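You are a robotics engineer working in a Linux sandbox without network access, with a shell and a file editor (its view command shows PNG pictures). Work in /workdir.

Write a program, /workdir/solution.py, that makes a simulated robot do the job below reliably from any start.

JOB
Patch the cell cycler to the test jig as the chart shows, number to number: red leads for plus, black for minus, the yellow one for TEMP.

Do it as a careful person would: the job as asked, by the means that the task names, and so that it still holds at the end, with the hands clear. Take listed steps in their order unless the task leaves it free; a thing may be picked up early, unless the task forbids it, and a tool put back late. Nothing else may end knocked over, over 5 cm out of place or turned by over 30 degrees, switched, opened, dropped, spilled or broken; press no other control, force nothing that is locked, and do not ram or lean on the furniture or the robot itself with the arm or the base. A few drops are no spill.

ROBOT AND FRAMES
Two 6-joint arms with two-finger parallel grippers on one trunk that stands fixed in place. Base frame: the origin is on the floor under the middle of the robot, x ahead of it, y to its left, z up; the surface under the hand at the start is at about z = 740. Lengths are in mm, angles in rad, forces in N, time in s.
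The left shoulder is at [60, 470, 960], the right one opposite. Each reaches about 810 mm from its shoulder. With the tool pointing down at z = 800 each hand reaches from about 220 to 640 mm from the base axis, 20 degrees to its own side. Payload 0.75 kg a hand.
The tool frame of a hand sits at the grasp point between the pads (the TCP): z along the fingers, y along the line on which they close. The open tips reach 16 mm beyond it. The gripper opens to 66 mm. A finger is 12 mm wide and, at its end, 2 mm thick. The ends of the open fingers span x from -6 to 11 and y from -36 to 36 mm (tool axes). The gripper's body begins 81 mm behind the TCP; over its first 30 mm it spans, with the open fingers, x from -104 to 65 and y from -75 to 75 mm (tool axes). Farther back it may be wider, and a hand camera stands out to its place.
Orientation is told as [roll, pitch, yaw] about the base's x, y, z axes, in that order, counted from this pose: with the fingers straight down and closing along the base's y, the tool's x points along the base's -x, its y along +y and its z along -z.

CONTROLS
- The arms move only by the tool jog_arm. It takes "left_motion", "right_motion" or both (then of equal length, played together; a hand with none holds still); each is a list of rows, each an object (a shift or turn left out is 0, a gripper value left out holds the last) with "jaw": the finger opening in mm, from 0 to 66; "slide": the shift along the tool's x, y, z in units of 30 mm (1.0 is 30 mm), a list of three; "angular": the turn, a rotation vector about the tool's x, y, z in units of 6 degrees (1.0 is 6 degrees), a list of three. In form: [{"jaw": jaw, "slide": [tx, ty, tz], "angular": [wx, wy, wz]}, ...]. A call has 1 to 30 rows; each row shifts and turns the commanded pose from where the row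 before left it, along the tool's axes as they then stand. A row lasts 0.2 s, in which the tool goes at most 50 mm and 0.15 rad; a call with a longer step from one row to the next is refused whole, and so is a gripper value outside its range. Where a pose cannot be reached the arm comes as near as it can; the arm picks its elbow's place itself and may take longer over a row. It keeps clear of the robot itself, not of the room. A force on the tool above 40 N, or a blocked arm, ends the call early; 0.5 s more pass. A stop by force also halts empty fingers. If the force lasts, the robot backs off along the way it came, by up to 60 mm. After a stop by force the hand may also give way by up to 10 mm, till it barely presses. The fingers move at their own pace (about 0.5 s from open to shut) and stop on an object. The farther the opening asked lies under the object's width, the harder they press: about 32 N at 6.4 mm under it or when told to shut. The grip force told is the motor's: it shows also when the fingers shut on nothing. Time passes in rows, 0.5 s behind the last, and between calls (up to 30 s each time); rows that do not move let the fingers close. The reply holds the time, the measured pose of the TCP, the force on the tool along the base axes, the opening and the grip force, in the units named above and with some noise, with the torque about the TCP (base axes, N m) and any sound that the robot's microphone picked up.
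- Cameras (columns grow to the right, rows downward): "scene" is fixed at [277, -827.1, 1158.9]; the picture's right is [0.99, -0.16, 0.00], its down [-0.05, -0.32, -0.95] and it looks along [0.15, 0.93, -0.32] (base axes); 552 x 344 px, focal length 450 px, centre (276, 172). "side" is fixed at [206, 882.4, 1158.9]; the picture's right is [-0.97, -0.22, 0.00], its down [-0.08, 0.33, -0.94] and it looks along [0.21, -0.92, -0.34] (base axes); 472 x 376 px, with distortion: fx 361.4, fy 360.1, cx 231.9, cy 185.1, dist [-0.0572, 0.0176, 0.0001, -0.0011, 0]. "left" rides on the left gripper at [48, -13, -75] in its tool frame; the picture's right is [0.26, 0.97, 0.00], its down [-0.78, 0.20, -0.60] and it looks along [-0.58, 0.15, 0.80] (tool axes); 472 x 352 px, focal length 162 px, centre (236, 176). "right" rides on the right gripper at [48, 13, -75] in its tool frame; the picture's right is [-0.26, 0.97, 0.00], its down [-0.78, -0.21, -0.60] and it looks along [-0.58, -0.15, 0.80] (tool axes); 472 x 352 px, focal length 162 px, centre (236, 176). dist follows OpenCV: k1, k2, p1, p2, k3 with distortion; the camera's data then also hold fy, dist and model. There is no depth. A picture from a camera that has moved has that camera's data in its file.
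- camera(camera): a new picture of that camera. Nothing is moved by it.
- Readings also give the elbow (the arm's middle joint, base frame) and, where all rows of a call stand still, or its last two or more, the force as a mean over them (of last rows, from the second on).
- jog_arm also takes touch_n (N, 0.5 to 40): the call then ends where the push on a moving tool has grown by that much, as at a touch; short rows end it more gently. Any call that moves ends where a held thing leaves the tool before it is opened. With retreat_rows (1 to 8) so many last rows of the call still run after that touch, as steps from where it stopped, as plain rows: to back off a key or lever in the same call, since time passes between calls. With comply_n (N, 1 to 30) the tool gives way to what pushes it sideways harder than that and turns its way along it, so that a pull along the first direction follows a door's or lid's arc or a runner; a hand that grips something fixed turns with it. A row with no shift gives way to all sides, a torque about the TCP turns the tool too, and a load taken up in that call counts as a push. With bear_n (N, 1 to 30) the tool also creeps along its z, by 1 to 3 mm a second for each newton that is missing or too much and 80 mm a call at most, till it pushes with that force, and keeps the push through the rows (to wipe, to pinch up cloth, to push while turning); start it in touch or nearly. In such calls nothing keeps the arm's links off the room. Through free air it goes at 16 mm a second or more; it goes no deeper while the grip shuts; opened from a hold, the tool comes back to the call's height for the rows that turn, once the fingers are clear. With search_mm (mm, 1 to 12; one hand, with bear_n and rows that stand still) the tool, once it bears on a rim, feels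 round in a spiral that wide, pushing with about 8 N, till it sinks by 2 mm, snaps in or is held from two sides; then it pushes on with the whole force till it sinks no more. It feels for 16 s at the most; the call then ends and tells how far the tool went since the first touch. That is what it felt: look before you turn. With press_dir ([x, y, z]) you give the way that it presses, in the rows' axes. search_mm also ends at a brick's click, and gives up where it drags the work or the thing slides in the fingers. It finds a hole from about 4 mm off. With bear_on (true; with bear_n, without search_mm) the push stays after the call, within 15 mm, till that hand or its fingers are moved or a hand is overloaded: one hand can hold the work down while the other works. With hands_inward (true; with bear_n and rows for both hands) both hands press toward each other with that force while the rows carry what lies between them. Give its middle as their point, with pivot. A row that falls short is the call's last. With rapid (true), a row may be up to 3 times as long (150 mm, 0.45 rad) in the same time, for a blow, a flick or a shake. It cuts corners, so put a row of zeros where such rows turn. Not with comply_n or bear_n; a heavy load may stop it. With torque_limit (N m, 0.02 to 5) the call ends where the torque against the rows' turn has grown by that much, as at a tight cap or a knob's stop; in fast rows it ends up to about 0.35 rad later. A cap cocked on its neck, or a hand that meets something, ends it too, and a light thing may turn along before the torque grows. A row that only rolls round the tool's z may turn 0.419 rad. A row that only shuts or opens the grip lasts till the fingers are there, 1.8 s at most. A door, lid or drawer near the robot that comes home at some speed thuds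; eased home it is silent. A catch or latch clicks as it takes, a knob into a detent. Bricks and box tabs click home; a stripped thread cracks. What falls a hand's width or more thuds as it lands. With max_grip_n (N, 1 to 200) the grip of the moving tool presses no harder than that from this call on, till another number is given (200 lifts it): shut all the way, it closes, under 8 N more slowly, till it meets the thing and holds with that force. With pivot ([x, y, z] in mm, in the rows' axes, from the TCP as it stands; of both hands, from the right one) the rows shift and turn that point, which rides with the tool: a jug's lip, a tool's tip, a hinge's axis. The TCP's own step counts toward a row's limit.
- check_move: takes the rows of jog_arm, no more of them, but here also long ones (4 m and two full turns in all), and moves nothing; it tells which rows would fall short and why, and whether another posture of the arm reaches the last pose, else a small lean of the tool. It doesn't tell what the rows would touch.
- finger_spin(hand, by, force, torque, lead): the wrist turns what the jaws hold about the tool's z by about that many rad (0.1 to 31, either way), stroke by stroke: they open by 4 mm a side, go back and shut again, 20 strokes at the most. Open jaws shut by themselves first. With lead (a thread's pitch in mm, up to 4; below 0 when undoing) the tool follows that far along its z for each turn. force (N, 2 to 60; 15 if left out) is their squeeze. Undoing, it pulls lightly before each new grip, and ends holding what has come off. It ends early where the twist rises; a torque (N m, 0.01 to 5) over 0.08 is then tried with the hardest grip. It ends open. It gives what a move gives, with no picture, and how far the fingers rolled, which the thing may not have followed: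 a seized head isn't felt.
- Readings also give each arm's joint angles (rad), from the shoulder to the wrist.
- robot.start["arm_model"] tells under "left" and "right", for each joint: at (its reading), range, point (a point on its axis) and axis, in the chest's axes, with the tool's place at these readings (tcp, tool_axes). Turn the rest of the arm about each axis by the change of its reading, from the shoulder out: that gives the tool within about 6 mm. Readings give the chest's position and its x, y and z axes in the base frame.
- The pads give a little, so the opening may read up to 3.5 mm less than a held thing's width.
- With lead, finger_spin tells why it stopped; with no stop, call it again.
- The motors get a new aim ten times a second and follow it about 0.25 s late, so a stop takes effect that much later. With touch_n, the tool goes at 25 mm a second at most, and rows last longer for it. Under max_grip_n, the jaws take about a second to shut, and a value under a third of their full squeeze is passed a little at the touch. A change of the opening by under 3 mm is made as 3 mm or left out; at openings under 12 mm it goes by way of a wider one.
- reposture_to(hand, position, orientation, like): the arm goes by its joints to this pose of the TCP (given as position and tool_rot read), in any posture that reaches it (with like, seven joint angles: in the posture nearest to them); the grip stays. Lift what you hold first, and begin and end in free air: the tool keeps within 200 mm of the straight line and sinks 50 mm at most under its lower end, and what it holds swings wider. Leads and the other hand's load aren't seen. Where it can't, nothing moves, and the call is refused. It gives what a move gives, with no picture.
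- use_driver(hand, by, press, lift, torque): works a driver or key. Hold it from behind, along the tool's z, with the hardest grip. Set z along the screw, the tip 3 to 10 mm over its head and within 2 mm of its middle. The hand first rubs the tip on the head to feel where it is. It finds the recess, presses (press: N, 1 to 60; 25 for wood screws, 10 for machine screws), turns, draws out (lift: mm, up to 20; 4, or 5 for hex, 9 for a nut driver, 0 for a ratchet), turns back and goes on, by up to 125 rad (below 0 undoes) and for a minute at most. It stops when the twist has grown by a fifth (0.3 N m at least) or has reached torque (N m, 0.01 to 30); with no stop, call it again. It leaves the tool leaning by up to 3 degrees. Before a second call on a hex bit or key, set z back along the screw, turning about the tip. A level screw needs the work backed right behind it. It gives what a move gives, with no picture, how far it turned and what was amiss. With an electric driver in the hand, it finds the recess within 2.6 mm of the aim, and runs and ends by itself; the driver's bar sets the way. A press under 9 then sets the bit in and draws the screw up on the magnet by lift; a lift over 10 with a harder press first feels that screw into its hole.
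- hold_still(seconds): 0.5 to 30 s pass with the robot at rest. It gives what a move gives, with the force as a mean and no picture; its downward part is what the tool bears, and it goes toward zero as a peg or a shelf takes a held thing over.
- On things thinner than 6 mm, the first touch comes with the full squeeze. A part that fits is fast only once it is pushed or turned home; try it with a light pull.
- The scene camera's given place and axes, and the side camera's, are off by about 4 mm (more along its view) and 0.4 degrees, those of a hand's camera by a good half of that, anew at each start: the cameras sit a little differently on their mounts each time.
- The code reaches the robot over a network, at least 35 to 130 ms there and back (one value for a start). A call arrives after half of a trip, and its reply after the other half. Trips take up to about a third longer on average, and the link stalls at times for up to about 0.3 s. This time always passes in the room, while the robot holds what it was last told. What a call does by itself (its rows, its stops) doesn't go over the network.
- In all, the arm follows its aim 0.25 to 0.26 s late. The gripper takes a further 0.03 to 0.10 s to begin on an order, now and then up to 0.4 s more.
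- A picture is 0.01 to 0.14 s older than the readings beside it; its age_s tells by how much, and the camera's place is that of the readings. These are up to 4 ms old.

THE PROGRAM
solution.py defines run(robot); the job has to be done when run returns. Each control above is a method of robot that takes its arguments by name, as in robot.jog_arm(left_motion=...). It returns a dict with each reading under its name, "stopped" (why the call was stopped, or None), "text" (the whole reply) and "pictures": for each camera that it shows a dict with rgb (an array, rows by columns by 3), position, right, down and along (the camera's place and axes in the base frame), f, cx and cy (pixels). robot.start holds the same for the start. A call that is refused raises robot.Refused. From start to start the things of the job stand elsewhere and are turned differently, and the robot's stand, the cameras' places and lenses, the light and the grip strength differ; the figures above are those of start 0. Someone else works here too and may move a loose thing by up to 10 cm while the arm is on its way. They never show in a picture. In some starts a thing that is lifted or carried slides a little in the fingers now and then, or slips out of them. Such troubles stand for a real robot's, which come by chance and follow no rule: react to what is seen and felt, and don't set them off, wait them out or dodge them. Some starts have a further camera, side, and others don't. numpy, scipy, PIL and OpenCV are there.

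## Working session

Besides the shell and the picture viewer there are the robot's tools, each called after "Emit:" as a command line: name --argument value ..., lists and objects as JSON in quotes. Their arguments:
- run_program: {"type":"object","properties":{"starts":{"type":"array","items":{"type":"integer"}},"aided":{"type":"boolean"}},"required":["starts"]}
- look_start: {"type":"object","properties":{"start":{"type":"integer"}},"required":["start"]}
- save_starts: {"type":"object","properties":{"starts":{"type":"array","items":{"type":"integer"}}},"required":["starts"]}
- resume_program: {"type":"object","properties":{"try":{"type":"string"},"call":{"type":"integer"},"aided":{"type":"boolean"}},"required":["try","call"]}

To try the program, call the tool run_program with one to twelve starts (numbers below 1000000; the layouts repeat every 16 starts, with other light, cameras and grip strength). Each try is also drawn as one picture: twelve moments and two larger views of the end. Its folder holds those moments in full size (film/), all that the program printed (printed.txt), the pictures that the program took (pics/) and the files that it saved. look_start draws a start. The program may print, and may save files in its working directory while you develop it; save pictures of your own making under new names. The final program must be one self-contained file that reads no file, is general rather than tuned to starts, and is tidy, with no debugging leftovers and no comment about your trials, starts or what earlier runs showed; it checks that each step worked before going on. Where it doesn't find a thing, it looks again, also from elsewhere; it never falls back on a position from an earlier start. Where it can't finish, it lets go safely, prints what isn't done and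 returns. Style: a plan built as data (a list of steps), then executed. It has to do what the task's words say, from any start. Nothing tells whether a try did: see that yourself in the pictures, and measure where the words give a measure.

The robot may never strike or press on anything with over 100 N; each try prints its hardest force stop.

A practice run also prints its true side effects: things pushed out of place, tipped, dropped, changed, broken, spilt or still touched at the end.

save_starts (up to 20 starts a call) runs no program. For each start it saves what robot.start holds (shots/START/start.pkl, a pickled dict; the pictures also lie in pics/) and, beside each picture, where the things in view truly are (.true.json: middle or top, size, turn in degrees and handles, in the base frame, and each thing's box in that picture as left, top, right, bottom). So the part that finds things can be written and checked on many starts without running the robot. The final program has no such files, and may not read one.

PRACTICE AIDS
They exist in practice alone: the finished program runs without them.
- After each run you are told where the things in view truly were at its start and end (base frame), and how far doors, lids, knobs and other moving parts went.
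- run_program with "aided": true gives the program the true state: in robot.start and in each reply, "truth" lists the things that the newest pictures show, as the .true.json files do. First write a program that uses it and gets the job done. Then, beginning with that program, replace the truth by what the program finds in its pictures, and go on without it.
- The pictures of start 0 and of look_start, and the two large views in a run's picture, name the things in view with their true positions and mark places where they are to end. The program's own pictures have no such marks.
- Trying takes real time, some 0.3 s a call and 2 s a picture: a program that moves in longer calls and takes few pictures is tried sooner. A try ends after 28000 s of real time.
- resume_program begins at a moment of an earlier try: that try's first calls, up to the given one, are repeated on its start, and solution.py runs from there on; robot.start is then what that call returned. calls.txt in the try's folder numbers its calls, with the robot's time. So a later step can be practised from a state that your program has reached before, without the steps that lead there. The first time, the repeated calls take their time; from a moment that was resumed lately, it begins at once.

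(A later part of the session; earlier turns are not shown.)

```bash
cd /workdir && wc -l src/*.py && cat src/40_arms.py
```

```text
  145 src/10_geom.py
  287 src/20_world.py
  270 src/30_plugs.py
  218 src/40_arms.py
  411 src/50_job.py
   36 src/60_plan.py
 1367 total
# ---------------------------------------------------------------- moving the arms

TILT = deg(33)                                               # of a held plug against the tool's x
STIFFNESS = 1000. * np.array([350, 200, 600, 100, 150, 40])  # N mm per rad, for each joint
STILL = np.array([.4, .4, .6, 4, 2, 4]) / 1000               # joint steps too small to be worth taking


class Mishap(Exception):
    """Something did not work; the step goes on from whatever the hands then hold."""


def picking(yaw, tilt=TILT):
    """Tool axes to take a lying plug; the camera is on the pin's side and looks down."""
    return turn(yaw * Z) @ turn(-tilt * Y) @ turn(np.pi * Z) @ TOOL_DOWN


def plugging(yaw):
    """Tool axes to hold a plug pin down; the camera is underneath and looks ahead."""
    return turn(yaw * Z) @ turn((TILT - np.pi / 2) * Y) @ TOOL_DOWN


class Arm:
    """One arm: its readings, the joint angles it aims at, and the plug it holds (tool frame)."""

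    def __init__(self, robot, world, hand):
        self.robot, self.world, self.hand = robot, world, hand
        self.chain, self.inward = world.chain[hand], SIDE[hand]
        self.other = self.plug = self.q = None
        self.faults, self.trim, self.snapped = 0, 0., False
        self.read(robot.start)
        self.aim = self.q

    def read(self, reply):
        p, angles, joints, self.force, self.torque, self.opening = (
            np.array(reply[f'{self.hand}_{key}'])
            for key in ('position', 'tool_rot', 'joint angles', 'force', 'wrist_torque', 'grip_width'))
        q = self.chain.joints(p, Rotation.from_euler('xyz', angles).as_matrix() @ TOOL_DOWN, np.delete(joints, 2))
        if self.q is not None:
            self.world.loosen(self.hand, abs(q - self.q).max())
        self.q = q

    @property
    def pose(self):
        return self.world.tool(self.hand, self.q)

    @property
    def outward(self):
        return heading(self.chain.sign * self.q[0])

    def on_plug(self, along):
        p, R = self.pose
        return p + R @ self.plug.at(along)

    def look(self, find=False):
        reply = self.robot.camera(camera=self.hand)
        self.snapped |= 'snap' in reply['text']
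        picture = reply['pictures'][self.hand]
        view = HandView(picture, self.world.camera(self.hand, self.q),
                        self.world.camera_in_tool(self.hand), self.opening)
        if find:
            self.world.fit_mount(self.hand, View(picture), self.opening)
            self.world.find_boxes(self.hand, self.q, view)
        view.rims = self.world.track(self.hand, self.q, view)
        return view

    def reaches(self, p, R):
        q = self.world.joints(self.hand, p, R)
        return q[2] > .45 and (q > self.chain.low + .1).all() and (q < self.chain.high - .1).all()

    def lag(self, q):
        """Reading minus aim of each joint, after it rose (row 0) or fell (row 1)."""
        reach = norm((self.chain.pose(q)[0] - self.chain.shoulder)[:2])
        sag = [np.interp(reach, (350, 550, 680), values) + 1000 * self.trim for values in ((-1, 2.5, 8), (28, 41, 58))]
        return np.array([[-3, sag[0], -3, -5, -8, -6], [4, sag[1], 15, 7, 6, 7]]) / 1000

    def gauge(self):
        """After the hand has sunk through free air, note how far the shoulder lags in this posture."""
        self.trim = np.clip(self.trim + (self.q - self.aim - self.lag(self.q)[0])[1], -.015, .015)

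    def aims(self, path):
        """Aims that lead the joints along a path in spite of their friction."""
        q, lag, aims = self.q, self.q - self.aim, []
        for goal in path:
            moves = abs(goal - q) > STILL
            q, lag = np.where(moves, goal, q), np.where(moves, np.where(goal > q, *self.lag(goal)), lag)
            aims.append(q - lag)
        return aims

    def line(self, p, R, count):
        p0, R0 = self.pose
        spin, path = turn_vector(R0.T @ R), [self.q]
        for u in eased(count):
            path.append(self.world.joints(self.hand, p0 + u * (p - p0), R0 @ turn(u * spin), path[-1]))
        return path[1:]

    def rows(self, aims):
        (p, R), rows = self.chain.pose(self.aim), []
        for to, axes in map(self.chain.pose, aims):
            spin = turn_vector(R.T @ axes)
            count = 1 + int(max(norm(to - p) / 48, norm(spin) / .145))
            rows += [{'slide': ((R @ turn(spin * k / count)).T @ (to - p) / count / 30).tolist(),
                      'angular': (spin / count / deg(6)).tolist()} for k in range(count)]
            p, R = to, axes
        return rows

    def note(self, reply, pressing=False):
        """Take in a reply; a lost plug is a mishap, and so is a stop unless the hand was pressing."""
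        both = self, self.other
        self.snapped |= 'snap' in reply['text']
        for arm in both:
            arm.read(reply)
        if reply['stopped'] or 'out of reach' in reply['text']:
            for arm in both:
                arm.relax()
        lost = [arm for arm in both if arm.plug and arm.opening < 1]
        for arm in lost:
            arm.plug = None
        if lost:
            raise Mishap('a plug slipped from the fingers')
        if reply['stopped'] and not pressing:
            raise Mishap(reply['stopped'])
        return reply

    def relax(self):
        """Set a known aim at which the arm rests where it is, after the robot has changed it."""
        self.aim = self.q
        with suppress(self.robot.Refused):
            self.read(self.reposture(self.q - self.lag(self.q).mean(0)))

    def reposture(self, aim):
        p, R = self.chain.pose(aim)
        reply = self.robot.reposture_to(
            hand=self.hand, position=p.tolist(), like=np.insert(aim, 2, 0).tolist(),
            orientation=Rotation.from_matrix(R @ TOOL_DOWN).as_euler('xyz').tolist())
        self.aim = aim
        return reply

    def travel(self, p, R):
        """Go by the joints, through free air."""
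        q = self.world.joints(self.hand, np.asarray(p, float), R)
        if min(q[4], self.q[4]) < .25:
            with suppress(self.robot.Refused):
                return self.note(self.reposture(self.aims([q])[0]))
        steps = eased(3 + int(8 * abs(q - self.q).max() + norm(p - self.pose[0]) / 50))
        return jog({self: self.aims([self.q + u * (q - self.q) for u in steps])})

    def move(self, p, R=None, **options):
        return move({self: (np.asarray(p, float), self.pose[1] if R is None else R)}, **options)

    def settle(self, p, R):
        """Close in on a pose nearby, learning from each miss how far the joints lag here."""
        goal = self.world.joints(self.hand, p, R, self.q)
        lag = self.lag(goal)
        for k in range(7):
            if norm(p - self.pose[0]) < 1.3 + .3 * k:
                break
            way, moves = ((goal < self.q).astype(int), np.arange(6)), abs(goal - self.q) > 2 * STILL
            aim = np.where(moves, goal - lag[way], self.aim)
            jog({self: [self.aim + u * (aim - self.aim) for u in (.5, .85, 1)]})
            lag[way] += .7 * moves * (self.q - goal)

    def jaw(self, opening):
        if opening:
            self.plug = None
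        jog({self: [self.aim]}, opening)

    def bear(self, p, R, force):
        """Go to a pose close by while bearing down with this force."""
        goal = self.world.joints(self.hand, p, R, self.q)
        rising = ramp(goal - self.q, -2 * STILL, 2 * STILL)
        rising[1] = 1
        rose, fell = self.lag(goal)
        aim = goal - fell - rising * (rose - fell) - force * self.chain.jacobian(goal, 10 * Z)[2] / STIFFNESS
        return jog({self: [self.aim + u * (aim - self.aim) for u in (.5, .85, 1)]}, pressing=True)

    def press(self, force, thrust=0.):
        """Set the motors' torques so that the fingertips bear down, and outward, with these forces."""
        excess = self.force - force * Z + thrust * self.outward
        torques = self.chain.jacobian(self.q).T @ np.r_[excess, 1000 * self.torque]
        return jog({self: [self.aim + u * torques / STIFFNESS for u in (.6, 1)]}, pressing=True)

    def wipe(self, shift, stroke):
        """Slide the pin lightly to one side, the wrist at rest; the sinking shoulder sets the force."""
        J = self.chain.jacobian(self.q, self.plug.at(PIN_TIP))[:3, :3]
        across = unit(stroke * J[:, 0])
        aim = (self.q - np.where([stroke > 0, 1, 0, 0, 0, 0], *self.lag(self.q)))[:3]
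        aim += np.linalg.solve(J, shift + abs(stroke) * across) + 1.8 * (across - Z) @ J / STIFFNESS[:3]
        aim = np.r_[aim, self.aim[3:]]
        jog({self: [(self.aim + aim) / 2, aim]})
        self.trim += .5 * np.clip(self.force[2] - 4.6, -2, 2) * abs(J[2, 1]) / STIFFNESS[1]


def eased(count):
    u = np.arange(1, count + 1) / count
    return u * u * (3 - 2 * u)


def jog(aims, jaw=None, pressing=False):
    """Play each given arm's aims, all at the same time."""
    rows = {arm.hand + '_motion': arm.rows(path) for arm, path in aims.items()}
    count = max(map(len, rows.values()))
    grip = {} if jaw is None else {'jaw': jaw}
    rows = {key: [{**row, **grip} for row in some + [{}] * (count - len(some))] for key, some in rows.items()}
    for arm, path in aims.items():
        arm.aim = path[-1]
    for first in range(0, count, 30):
        arm.note(arm.robot.jog_arm(**{key: some[first:first + 30] for key, some in rows.items()}), pressing)
    if any(len(arm.rows([arm.q])) > 2 for arm in aims):
        raise Mishap('an arm did not follow its path')


def move(goals, step=25, jaw=None):
    """Take each given arm along a straight line to its pose."""
    count = 3 + int(max(max(1.5 * norm(p - arm.pose[0]) / step, 11 * norm(turn_vector(arm.pose[1].T @ R)))
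                        for arm, (p, R) in goals.items()))
    return jog({arm: arm.aims(arm.line(p, R, count)) for arm, (p, R) in goals.items()}, jaw)
```

```bash
cd /workdir && cat src/50_job.py
```

```text
# ---------------------------------------------------------------- the steps

HELD_AXIS = np.array([np.cos(TILT), 0, np.sin(TILT)])
HELD_DEPTH = np.cross(HELD_AXIS, Y)
HELD_CENTRE = -GRIP * HELD_AXIS + 3.5 * HELD_DEPTH
HANDOVER = np.array([350., 10., 935.])       # where the free plug of a raised lead hangs
FAULTS = 2                                   # so many failures with one grip, and the plug is taken anew
LOOKOUTS = [('left', 335, 200), ('right', 335, -110), ('left', 260, 130), ('right', 260, -170),
            ('left', 390, 270), ('right', 390, -220)]
# Ways to take a lying plug: turn against it, tilt and cost. Held without tilt, it has to be taken anew.
PICKS = [(askew, TILT, abs(askew)) for askew in (0, .12, -.12, .24, -.24)] + [(0, 0, .2), (np.pi, 0, .2)]
HANDOVER_VIEWS = [(.1, .1), (.75, .3), (.45, .7), (-.2, .5), (1.1, .6)]     # yaw and dip of the hand
# Rounds of pushing a plug: how far beyond the socket the grip is steered, and the forces.
PUSHES = [(0, (16, 21)), (0, (22, 25))] + [(lean, (22, 24, 26)) for lean in (-2, 2, -4, 4, 0)]


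class Job:
    """The left hand serves the cycler and the right one the jig; each step takes the sockets' name."""

    def __init__(self, robot):
        self.world = World(robot.start)
        self.arms = left, right = [Arm(robot, self.world, hand) for hand in HANDS]
        left.other, right.other = right, left
        self.box = dict(zip(self.arms, BOXES))
        self.seated, self.tried = set(), []

    @property
    def holders(self):
        return [arm for arm in self.arms if arm.plug]

    def parked(self, arm):
        return np.array([330, 40 - 290 * arm.inward, 930]), plugging(0)

    def pin_down(self, arm, yaw):
        return plugging(yaw * arm.inward) @ turn(np.pi * Z * (arm.plug.axis[0] < 0))

    def abreast(self, arm):
        return np.array([380, 10 - 120 * arm.inward, 950]), self.pin_down(arm, .3)

    def aloft(self, arm):
        return HANDOVER + [-10, -35 * arm.inward, 330], self.pin_down(arm, .5)

    def below(self, arm):
        """Under the raised hand and a little behind it, so that the cable runs in front of the gripper."""
        return HANDOVER + [-30, -10 * arm.inward, 45], self.pin_down(arm, .4)

    def overlooking(self, arm, offset):
        return self.world.box(self.box[arm])[0] + offset, plugging(.3 * arm.inward) @ turn(.6 * Y)

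    def over(self, arm, name, offset):
        """The tool's pose that has the held plug upright and its tip at this offset from a socket."""
        socket = self.world.socket(self.box[arm], name)
        x, y, _ = socket - arm.chain.shoulder
        R = plugging(np.arctan2(y, x) - .4 * arm.inward) @ turn(np.clip(np.cross(arm.plug.axis, HELD_AXIS), -.1, .1))
        return socket + offset - R @ arm.plug.at(PIN_TIP), R

    def offset(self, arm, name, along=PIN_TIP):
        return arm.on_plug(along) - self.world.socket(self.box[arm], name)

    def shown(self, view, box):
        """How many sockets of a box a picture shows where they are expected."""
        return sum(view.rims[box, name] > .4 for name in SOCKETS)

    # ---- finding the boxes

    def survey(self, _):
        """Find both boxes, and calibrate each arm on their sockets from several sides."""
        for arm in self.arms:
            arm.note(arm.reposture(arm.q))
            arm.move([330, -300 * arm.inward, 1000], jaw=66)
        for arm, y in zip(self.arms, (170, -100)):
            seen = 0
            for x, inward, z, yaw, tilt in ((490, 50, 920, .2, TILT), (470, -40, 880, -.5, TILT - .15),
                                            (480, 110, 880, .4, TILT), (470, 0, 980, 0, TILT),
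                                            (520, -70, 940, -.2, TILT - .3), (420, 0, 920, 0, TILT)):
                if seen < 3 or self.box[arm] not in self.world.found:
                    arm.travel([x, y + inward * arm.inward, z], picking(yaw * arm.inward, tilt))
                    view = arm.look(find=True)
                    seen += any(self.shown(view, box) > 3 for box in BOXES)
            arm.travel(*self.parked(arm))
            if not seen or self.box[arm] not in self.world.found:
                raise Mishap(f'the {self.box[arm]} is not in sight')

    def sight_boxes(self):
        """Look from above for boxes that are no longer where they were."""
        for back, aside in ((110, 0), (170, 50), (70, -50)):
            move({arm: self.overlooking(arm, [-back, aside, 150]) for arm in self.arms})
            for arm, box in self.box.items():
                state, cov = self.world.state.copy(), self.world.cov.copy()
                self.world.search_box(box, arm.look())
                if self.shown(arm.look(), box) < 5:
                    self.world.state, self.world.cov = state, cov
                    break
            else:
                return
        raise Mishap(f'the {box} is not in sight')

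    # ---- taking a lead by one plug

    def take_lead(self, name):
        if self.holders:
            return
        for look, (hand, x, y) in enumerate(LOOKOUTS):
            arm = self.arms[HANDS.index(hand)]
            arm.travel([x, y, 880], picking(0))
            arm.jaw(66)
            plugs = arm.look().lying_plugs(COLOUR[name], TABLE, self.world.on_table)
            ways = [(self.merit(arm, plug, plugs) - cost, plug, askew, tilt) for plug in plugs
                    for askew, tilt, cost in PICKS if self.can_pick(arm, plug, askew, tilt)
                    and (look > 1 or tilt and self.inner(arm, plug, plugs) and not self.misses(plug))]
            if ways:
                return self.pick(arm, *max(ways, key=lambda way: way[0])[1:])
            arm.travel(*self.parked(arm))
        raise Mishap(f'no {COLOUR[name]} lead is in sight and reach')

    def can_pick(self, arm, plug, askew, tilt):
        under_hand = plug.centre + [[-60, 0, 0], [-130, 50, 0], [-130, -50, 0]] @ turn(plug.yaw * Z).T
        return (plug.centre[1] * arm.inward < 70 and np.cos(plug.yaw + askew) > -.1
                and (not tilt or plug.centre[0] > 280 and self.world.beside_boxes(under_hand).all())
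                and all(arm.reaches(plug.at(GRIP) + z * Z, picking(plug.yaw + askew, tilt)) for z in (5, 130)))

    def inner(self, arm, plug, plugs):
        """Taken by its inner plug, a lead later arches away from the sockets instead of sagging onto them."""
        beside = plug.centre - 33 * arm.inward * np.cross(Z, plug.axis)
        return any(norm(other.centre - beside) < 20 for other in plugs)

    def misses(self, plug):
        return sum(norm(plug.centre - place) < 12 for place in self.tried)

    def merit(self, arm, plug, plugs):
        return plug.score + .5 * self.inner(arm, plug, plugs) - .7 * self.misses(plug) - abs(plug.centre[1] - 40) / 1000

    def pick(self, arm, plug, askew, tilt):
        def above(height):
            return plug.at(GRIP) + (11 - 2.8 * tilt + height) * Z, picking(plug.yaw + askew, tilt)

        self.tried.append(plug.centre)
        if norm(self.world.joints(arm.hand, *above(55)) - arm.q) > 2:
            arm.travel(*above(200))
        for height, radius in ((55, 25), (15, 8)):
            arm.move(*above(height), jaw=23)
            view = arm.look()
            found = view.lying_plugs(plug.colour, TABLE, lambda p: norm(p - plug.centre) < radius)
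            found = [other for other in found if other.axis @ plug.axis > .9]
            if not found:
                raise Mishap('the plug is not where it was seen')
            plug = min(found, key=lambda p: norm(p.centre - plug.centre))
        if view.crowded(plug) and self.misses(plug) < 2:
            raise Mishap('another lead lies against the plug')
        for height in (3, .5, -2, -4.5, -7):
            arm.move(*above(height))
            if arm.force[2] > 6:
                break
        arm.press(-2)
        self.grip(arm, plug)
        arm.plug.centre += (8.3 - arm.plug.centre @ HELD_DEPTH) * HELD_DEPTH
        arm.faults = 0 if tilt else FAULTS
        p = arm.pose[0]
        arm.move(p + 120 * Z)
        arm.travel([380, .5 * p[1] - 60 * arm.inward, 1150], picking(.5 * arm.inward, .8))

    def grip(self, arm, plug):
        held = plug.seen_from(*arm.pose)
        arm.jaw(0)
        if not 8.5 < arm.opening < 13:
            arm.jaw(25)
            raise Mishap('the fingers missed the plug')
        held.centre[1], held.axis = 0, unit(held.axis * [1, 0, 1])
        arm.plug, arm.faults = held, 0

    def check_grip(self, arm, view):
        """Measure how the plug sits in the fingers; a small tilt is mostly noise."""
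        held = arm.plug
        view.p, view.R = self.world.camera_in_tool(arm.hand)
        plug = max((view.measure(Plug(held.colour, held.at(slid), held.axis), (1.3, .1))
                    for slid in (-6, -4, -2.5, -1, .5, 2, 4, 6)),
                   key=lambda plug: view.fit(plug) - .015 * norm(plug.centre - held.centre))
        tilt = plug.axis @ HELD_DEPTH
        axis = unit(plug.axis - tilt / (1 + (tilt / .08) ** 2) * HELD_DEPTH)
        arm.plug = Plug(plug.colour, plug.at(GRIP) - GRIP * axis, axis, view.score(plug))
        if arm.opening < 8.5 or arm.plug.score < .45 or abs(tilt) > .3 or not 5 < plug.centre @ HELD_AXIS < 18:
            arm.faults += FAULTS
            raise Mishap('a plug has shifted in the fingers')

    # ---- taking its other plug as it hangs

    def take_other_end(self, name):
        if len(self.holders) == 2:
            return
        holder = self.holders[0]
        taker = holder.other
        holder.travel(*self.aloft(holder))
        plug = self.find_hanging(taker, COLOUR[name])
        R = self.facing(taker, plug)
        for back, reach in ((25, 8), (1, 5)):
            taker.move(plug.centre - R @ (HELD_CENTRE + back * HELD_DEPTH), R, jaw=44, step=15)
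            view = taker.look()
            plug = view.measure(view.follow(plug, reach), (4, .03))
            if plug.score < SEEN:
                raise Mishap('the hanging plug is not where it was seen')
        taker.settle(plug.centre - R @ HELD_CENTRE, R)
        self.grip(taker, plug)
        taker.move(*self.below(taker))

    def find_hanging(self, arm, colour):
        views, best = [], Plug(colour, HANDOVER, -Z)
        for yaw, dip in HANDOVER_VIEWS:
            R = plugging(yaw * arm.inward) @ turn(dip * Y)
            arm.move(HANDOVER - R @ (HELD_CENTRE + 55 * HELD_DEPTH), R, jaw=66)
            views.append(arm.look())
            best = max([best] + [hanging_plug([view, views[-1]], colour, HANDOVER) for view in views[:-1]],
                       key=lambda plug: plug.score)
            if best.score > .88:
                break
        if best.score < SEEN:
            raise Mishap('the hanging plug is not in sight')
        return best

    def facing(self, arm, plug):
        """Tool axes to take a hanging plug, with the wrist well bent and the gripper off the cable.
        Some of a sideways lean may be left for the closing fingers to right."""
        ways = []
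        for yaw, left in product(np.arange(-.4, 1, .1), (0, .35, .7, 1)):
            ahead, side, _ = turn(yaw * arm.inward * Z).T
            axis = unit(plug.axis - left * (plug.axis @ side) * side)
            R = turn(unit(np.cross(-Z, axis)) * np.arccos(-axis[2])) @ plugging(yaw * arm.inward)
            roll, bend, spin = self.world.joints(arm.hand, plug.centre, R)[3:]
            excess = np.maximum(0, [.5 - bend, abs(roll + .8) - 1, spin - 2.3, -axis @ ahead - .12]).sum()
            ways.append((abs(yaw - .4) + 2 * norm(axis - plug.axis) + 4 * excess, R))
        return min(ways, key=lambda way: way[0])[1]

    def regrip(self, name):
        """Let a plug that sits badly hang from the other hand, and take it anew."""
        for arm in self.arms:
            if arm.faults >= FAULTS:
                move({each: self.abreast(each) for each in self.arms})
                move({arm: self.below(arm), arm.other: self.aloft(arm.other)})
                self.withdraw(arm, 66)
                self.take_other_end(name)

    # ---- plugging in

    def carry(self, name):
        """Bring both plugs over their sockets, above the leads that are already in."""
        def bring(*offsets):
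            move({arm: self.over(arm, name, offset) for arm, offset in zip(self.arms, offsets)})

        bring([-110, 0, 70], [-130, 0, 95])
        if min(self.shown(arm.look(), box) for arm, box in self.box.items()) < 7:
            self.sight_boxes()
        bring([-15, 0, 60], [-15, 0, 85])
        bring([-12, 0, 14], [-12, 0, 14])
        for arm in self.arms:
            arm.gauge()

    def plug_in(self, name):
        for _ in range(3):
            loose = [arm for arm, box in self.box.items() if (box, name) not in self.seated]
            for arm in loose:
                self.enter(arm, name)
            if all([self.seat(arm, name) for arm in loose[::-1]]):
                return
        for arm in loose:
            arm.faults += (self.box[arm], name) not in self.seated
        raise Mishap('a plug does not go home')

    def enter(self, arm, name):
        arm.snapped = False
        for span in (3, 4.5, 6):
            view = arm.look()
            if self.shown(view, self.box[arm]) < 2:
                raise Mishap(f'the {self.box[arm]} is not where it was seen')
            self.check_grip(arm, view)
            if self.sweep(arm, name, span):
                return
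            self.draw_back(arm, name)
        arm.faults += 1
        raise Mishap(f'the pin did not find the hole in the {self.box[arm]}')

    def draw_back(self, arm, name):
        self.pull_out(arm, name)
        arm.move(arm.pose[0] + (10 - self.offset(arm, name)[2]) * Z, step=10)
        arm.move(*self.over(arm, name, [-12, 0, 9]), step=10)
        self.world.jostle(self.box[arm])

    def depth(self, arm, name):
        """How deep the pin is in its socket, from a new picture."""
        self.world.jostle(self.box[arm])
        arm.look()
        return -self.offset(arm, name)[2]

    def sweep(self, arm, name, span):
        """Wipe the pin to and fro, a little farther ahead each time, and sink it where it catches."""
        ahead = unit(self.over(arm, name, 0)[1] @ HELD_DEPTH * [1, 1, 0])
        arm.move(*self.over(arm, name, 2 * Z - span * ahead), step=10)
        far, levels, catches, stuck = -span, [0.], 0, 0
        for stroke in range(24):
            before = self.offset(arm, name)
            arm.wipe(far * ahead - before + min(before[2], 0) * Z, (-1) ** stroke * (3.5 + min(stuck, 4)))
            at, level = self.offset(arm, name), np.median(levels)
            slid = abs(np.cross(ahead, at - before)[2]) > 1.5
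            stuck = 0 if slid else stuck + 1
            if slid:
                levels.append(at[2])
            if slid or not stroke:
                stopped = at
            caught = at[2] < level - (1.1 if slid else .6) or stuck == 4
            if caught and abs(np.cross(ahead, at)[2]) < 3:
                far = (stopped + at) @ ahead / 2 - .7
                arm.bear(*self.over(arm, name, far * ahead + (at[2] - 2) * Z), 5 + catches)
                if self.depth(arm, name) + level > 2.7:
                    return True
                catches, stuck = catches + 1, 0
                far -= 1.5
            far += at[2] < .8 or stroke > 2
            if far > span + 1 or catches == 3:
                break
        return False

    def rock(self, arm, name, force, lean):
        """Push or pull a plug whose pin is in its socket, steering the grip to this far beyond it."""
        miss = lean - self.offset(arm, name, GRIP) @ arm.outward
        arm.press(force, np.clip(6 * miss - arm.force @ arm.outward, -20, 25))

    def seat(self, arm, name):
        """Push the plug home till it snaps, rocking it in case it binds; if no snap was heard,
        try it with a light pull."""
        p, R = self.over(arm, name, self.offset(arm, name)[2] * Z)
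        arm.bear(p + (PIN_TIP - GRIP) * (R @ arm.plug.axis) * [1, 1, 0], R, 9)
        for lean, forces in PUSHES:
            if arm.snapped or not -13.5 < self.offset(arm, name)[2] < -2:
                break
            for force in forces:
                if not arm.snapped:
                    self.rock(arm, name, force, lean)
            if not arm.snapped:
                self.depth(arm, name)
        arm.press(2)
        if not arm.snapped:
            self.rock(arm, name, -8, 0)
            if self.depth(arm, name) < 12.5:
                self.draw_back(arm, name)
                return False
        self.seated.add((self.box[arm], name))
        return True

    def pull_out(self, arm, name):
        """If the pin is in its socket, draw it straight out."""
        at = self.offset(arm, name)
        if norm(at[:2]) > 20 or at[2] > -2:
            return
        for lean, forces in [(0, (12,))] + PUSHES:
            for force in forces:
                self.rock(arm, name, -force, lean)
                if self.offset(arm, name)[2] > 0:
                    return self.seated.discard((self.box[arm], name))
        raise Mishap('the plug does not come out')

    def let_go(self, _):
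        for arm in self.arms:
            arm.plug, arm.trim = None, 0.
        jog({arm: [arm.aim] for arm in self.arms}, 26)
        for arm in self.arms:
            if arm.opening < 18:
                arm.jaw(30)
        move({arm: (arm.pose[0] - 50 * arm.pose[1][:, 2], arm.pose[1]) for arm in self.arms})
        move({arm: self.parked(arm) for arm in self.arms})

    # ---- after a mishap

    def recover(self, name):
        """Bring the hands back into free air with the plugs that they still hold."""
        for arm in self.arms:
            arm.trim = 0.
            arm.relax()
            if not arm.plug:
                self.withdraw(arm, max(26, min(arm.opening, 66)))
        for arm in self.holders:
            self.pull_out(arm, name)
        if self.holders:
            move({arm: (np.maximum(arm.pose[0], [0, -999, 920]), arm.pose[1]) for arm in self.holders})

    def withdraw(self, arm, opening):
        arm.jaw(opening)
        p, R = arm.pose
        arm.move(p - 70 * R[:, 2])
        arm.travel(*self.parked(arm))

    def put_down(self, _):
        """Lay a lead that could not be plugged in back on the table."""
        for arm in self.holders:
            arm.travel(*self.abreast(arm))
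        if self.holders:
            move({arm: (np.array([370, 40 - 100 * arm.inward, TABLE + 48]), arm.pose[1]) for arm in self.holders})
            self.let_go(None)

    # ---- the last look

    def inspect(self, _):
        """See that a plug of the right colour still stands in every socket."""
        for arm, box in self.box.items():
            unseen = {(box, name) for name in SOCKETS} & self.seated
            for back, aside in ((100, -50), (100, 30), (130, -10), (85, -90), (85, 70)):
                if unseen:
                    arm.move(*self.overlooking(arm, [-back, aside, 110]), jaw=66)
                    view = arm.look()
                    unseen = {key for key in unseen if not view.stands(COLOUR[key[1]], self.world.socket(*key))}
            self.seated -= unseen
            arm.move(*self.parked(arm))
```

```bash
cd /workdir && cat src/60_plan.py; cat mk.sh; cat r3.py; cat r1.py; cat sum.sh
```

```text
# ---------------------------------------------------------------- the plan

ORDER = ('1+', '2+', '3+', '4+', 'TEMP', '4-', '3-', '2-', '1-')     # far row first
LEAD_STEPS = (Job.take_lead, Job.take_other_end, Job.regrip, Job.carry, Job.plug_in, Job.let_go)
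PLAN = ([(Job.survey, 'survey')] + [(step, name) for name in ORDER for step in LEAD_STEPS]
        + [(Job.inspect, 'inspection')])
TRIES = 7


def remedy(job, name, mishaps):
    """The steps that take the place of a part of the plan in which something went wrong."""
    if mishaps > TRIES + 2:
        return []
    if all((box, name) in job.seated for box in BOXES):
        return [(Job.recover, name)]
    if mishaps >= TRIES:
        return [(Job.recover, name), (Job.put_down, name)]
    return [(Job.recover, name)] + [step for step in PLAN if step[1] == name]


def run(robot):
    job, steps, mishaps = Job(robot), list(PLAN), Counter()
    while steps:
        step, name = steps.pop(0)
        try:
            step(job, name)
        except (Mishap, robot.Refused, np.linalg.LinAlgError) as mishap:
            print(f'{name}: {mishap}')
            mishaps[name] += 1
            stuck = mishaps[name] > TRIES + 2 or mishaps['survey'] >= TRIES
            steps = remedy(job, name, mishaps[name]) + [s for s in steps if s[1] != name and not stuck]
    if job.holders:
        with suppress(Mishap, robot.Refused):
            job.let_go(None)
    missing = [f'{name} of the {box}' for box, name in ALL_SOCKETS if (box, name) not in job.seated]
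    print('Not done: no plug in ' + ', '.join(missing) if missing else 'All nine leads are plugged in.')
# mk.sh script [run call]
cd /workdir; cat src/[1-5]*.py > lib.py; cat src/*.py dev.py $1 > solution.py
[ -n "$2" ] && python - $2 $3 <<'F'
import sys,pickle,glob,zlib,numpy as np
r=glob.glob('runs/'+sys.argv[1]+'*')[0];s=pickle.load(open(r+'/log.pkl','rb'))[0][1];s.pop('truth',None)
for p in s['pictures'].values():p['rgb']=np.zeros((2,2,3),np.uint8)
c=int(sys.argv[2]);open('solution.py','a').write('\nRESUME=%r\n'%zlib.compress(pickle.dumps((s,pickle.load(open(r+'/cp.pkl','rb'))[c],c))))
F
python -c "import solution"
MAXFAIL=12
RNG=np.random.default_rng()
wrap_(Job,'rock',lambda s,r,arm,n,f,l:print('(%d:%.1f,%.1f/%.0f,%.0f)'%(l,s.offset(arm,n,GRIP)@arm.outward,s.offset(arm,n)[2],-arm.force@arm.outward,arm.force[2]),end=' '))
_s2=Job.seat;DONE=set();FULL=list(PUSHES)
def seat2(s,arm,n):
    kind='plain' if (arm.hand,n) in DONE else RNG.choice(['plain','off','stuck'],p=[.35,.5,.15]);DONE.add((arm.hand,n))
    e=RNG.choice([-1,1])*{'plain':0,'off':2.5,'stuck':4}[kind];print('  KIND',kind,e)
    if kind=='off':arm.plug.centre=arm.plug.centre+e*HELD_DEPTH
    _r=Job.rock
    if kind=='stuck':
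        cnt=[0]
        def rock(s,arm,n,f,l):
            cnt[0]+=f>0
            if f<0:_r(s,arm,n,f,l)
            elif cnt[0]<5:_r(s,arm,n,f if cnt[0]>1 else 10,e)
        Job.rock=rock;_d=Job.depth
        Job.depth=lambda s,arm,n:0 if arm.force[2]>12 and cnt[0]>4 else _d(s,arm,n)
    try:r=_s2(s,arm,n)
    finally:
        Job.rock=_r
        if kind=='stuck':Job.depth=_d
    if r:print('  AFTER',len(LOG),end=' ');s.depth(arm,n);print(truth(arm.pose[0],25))
    else:print('  BOX',s.world.state[:6])
    return r
Job.seat=seat2
def again(n):
    def f(j):
        j.seated-={(b,n) for b in BOXES};raise Mishap('test pull')
    return f
HOOKS={('let_go',n):again(n) for n in ('2+','3-')}
MAXFAIL=7
cd /workdir; date; n=${1:-$(ls runs | tail -1 | cut -c1-3)}
for r in runs/$n*; do echo "## $r leads $(grep -c '^==.*let_go' $r/printed.txt) wipes $(grep -c ' wipe ' $r/printed.txt) pushes $(grep -c ' push ' $r/printed.txt)"; grep -E 'MISHAP|NOTE|REFUSED|Error|real s|ot done' $r/printed.txt | sed 's/; the commanded pose is now the measured one//; s/approached as far as the arm can//' | cut -c1-170 | head -${2:-14}; done
```

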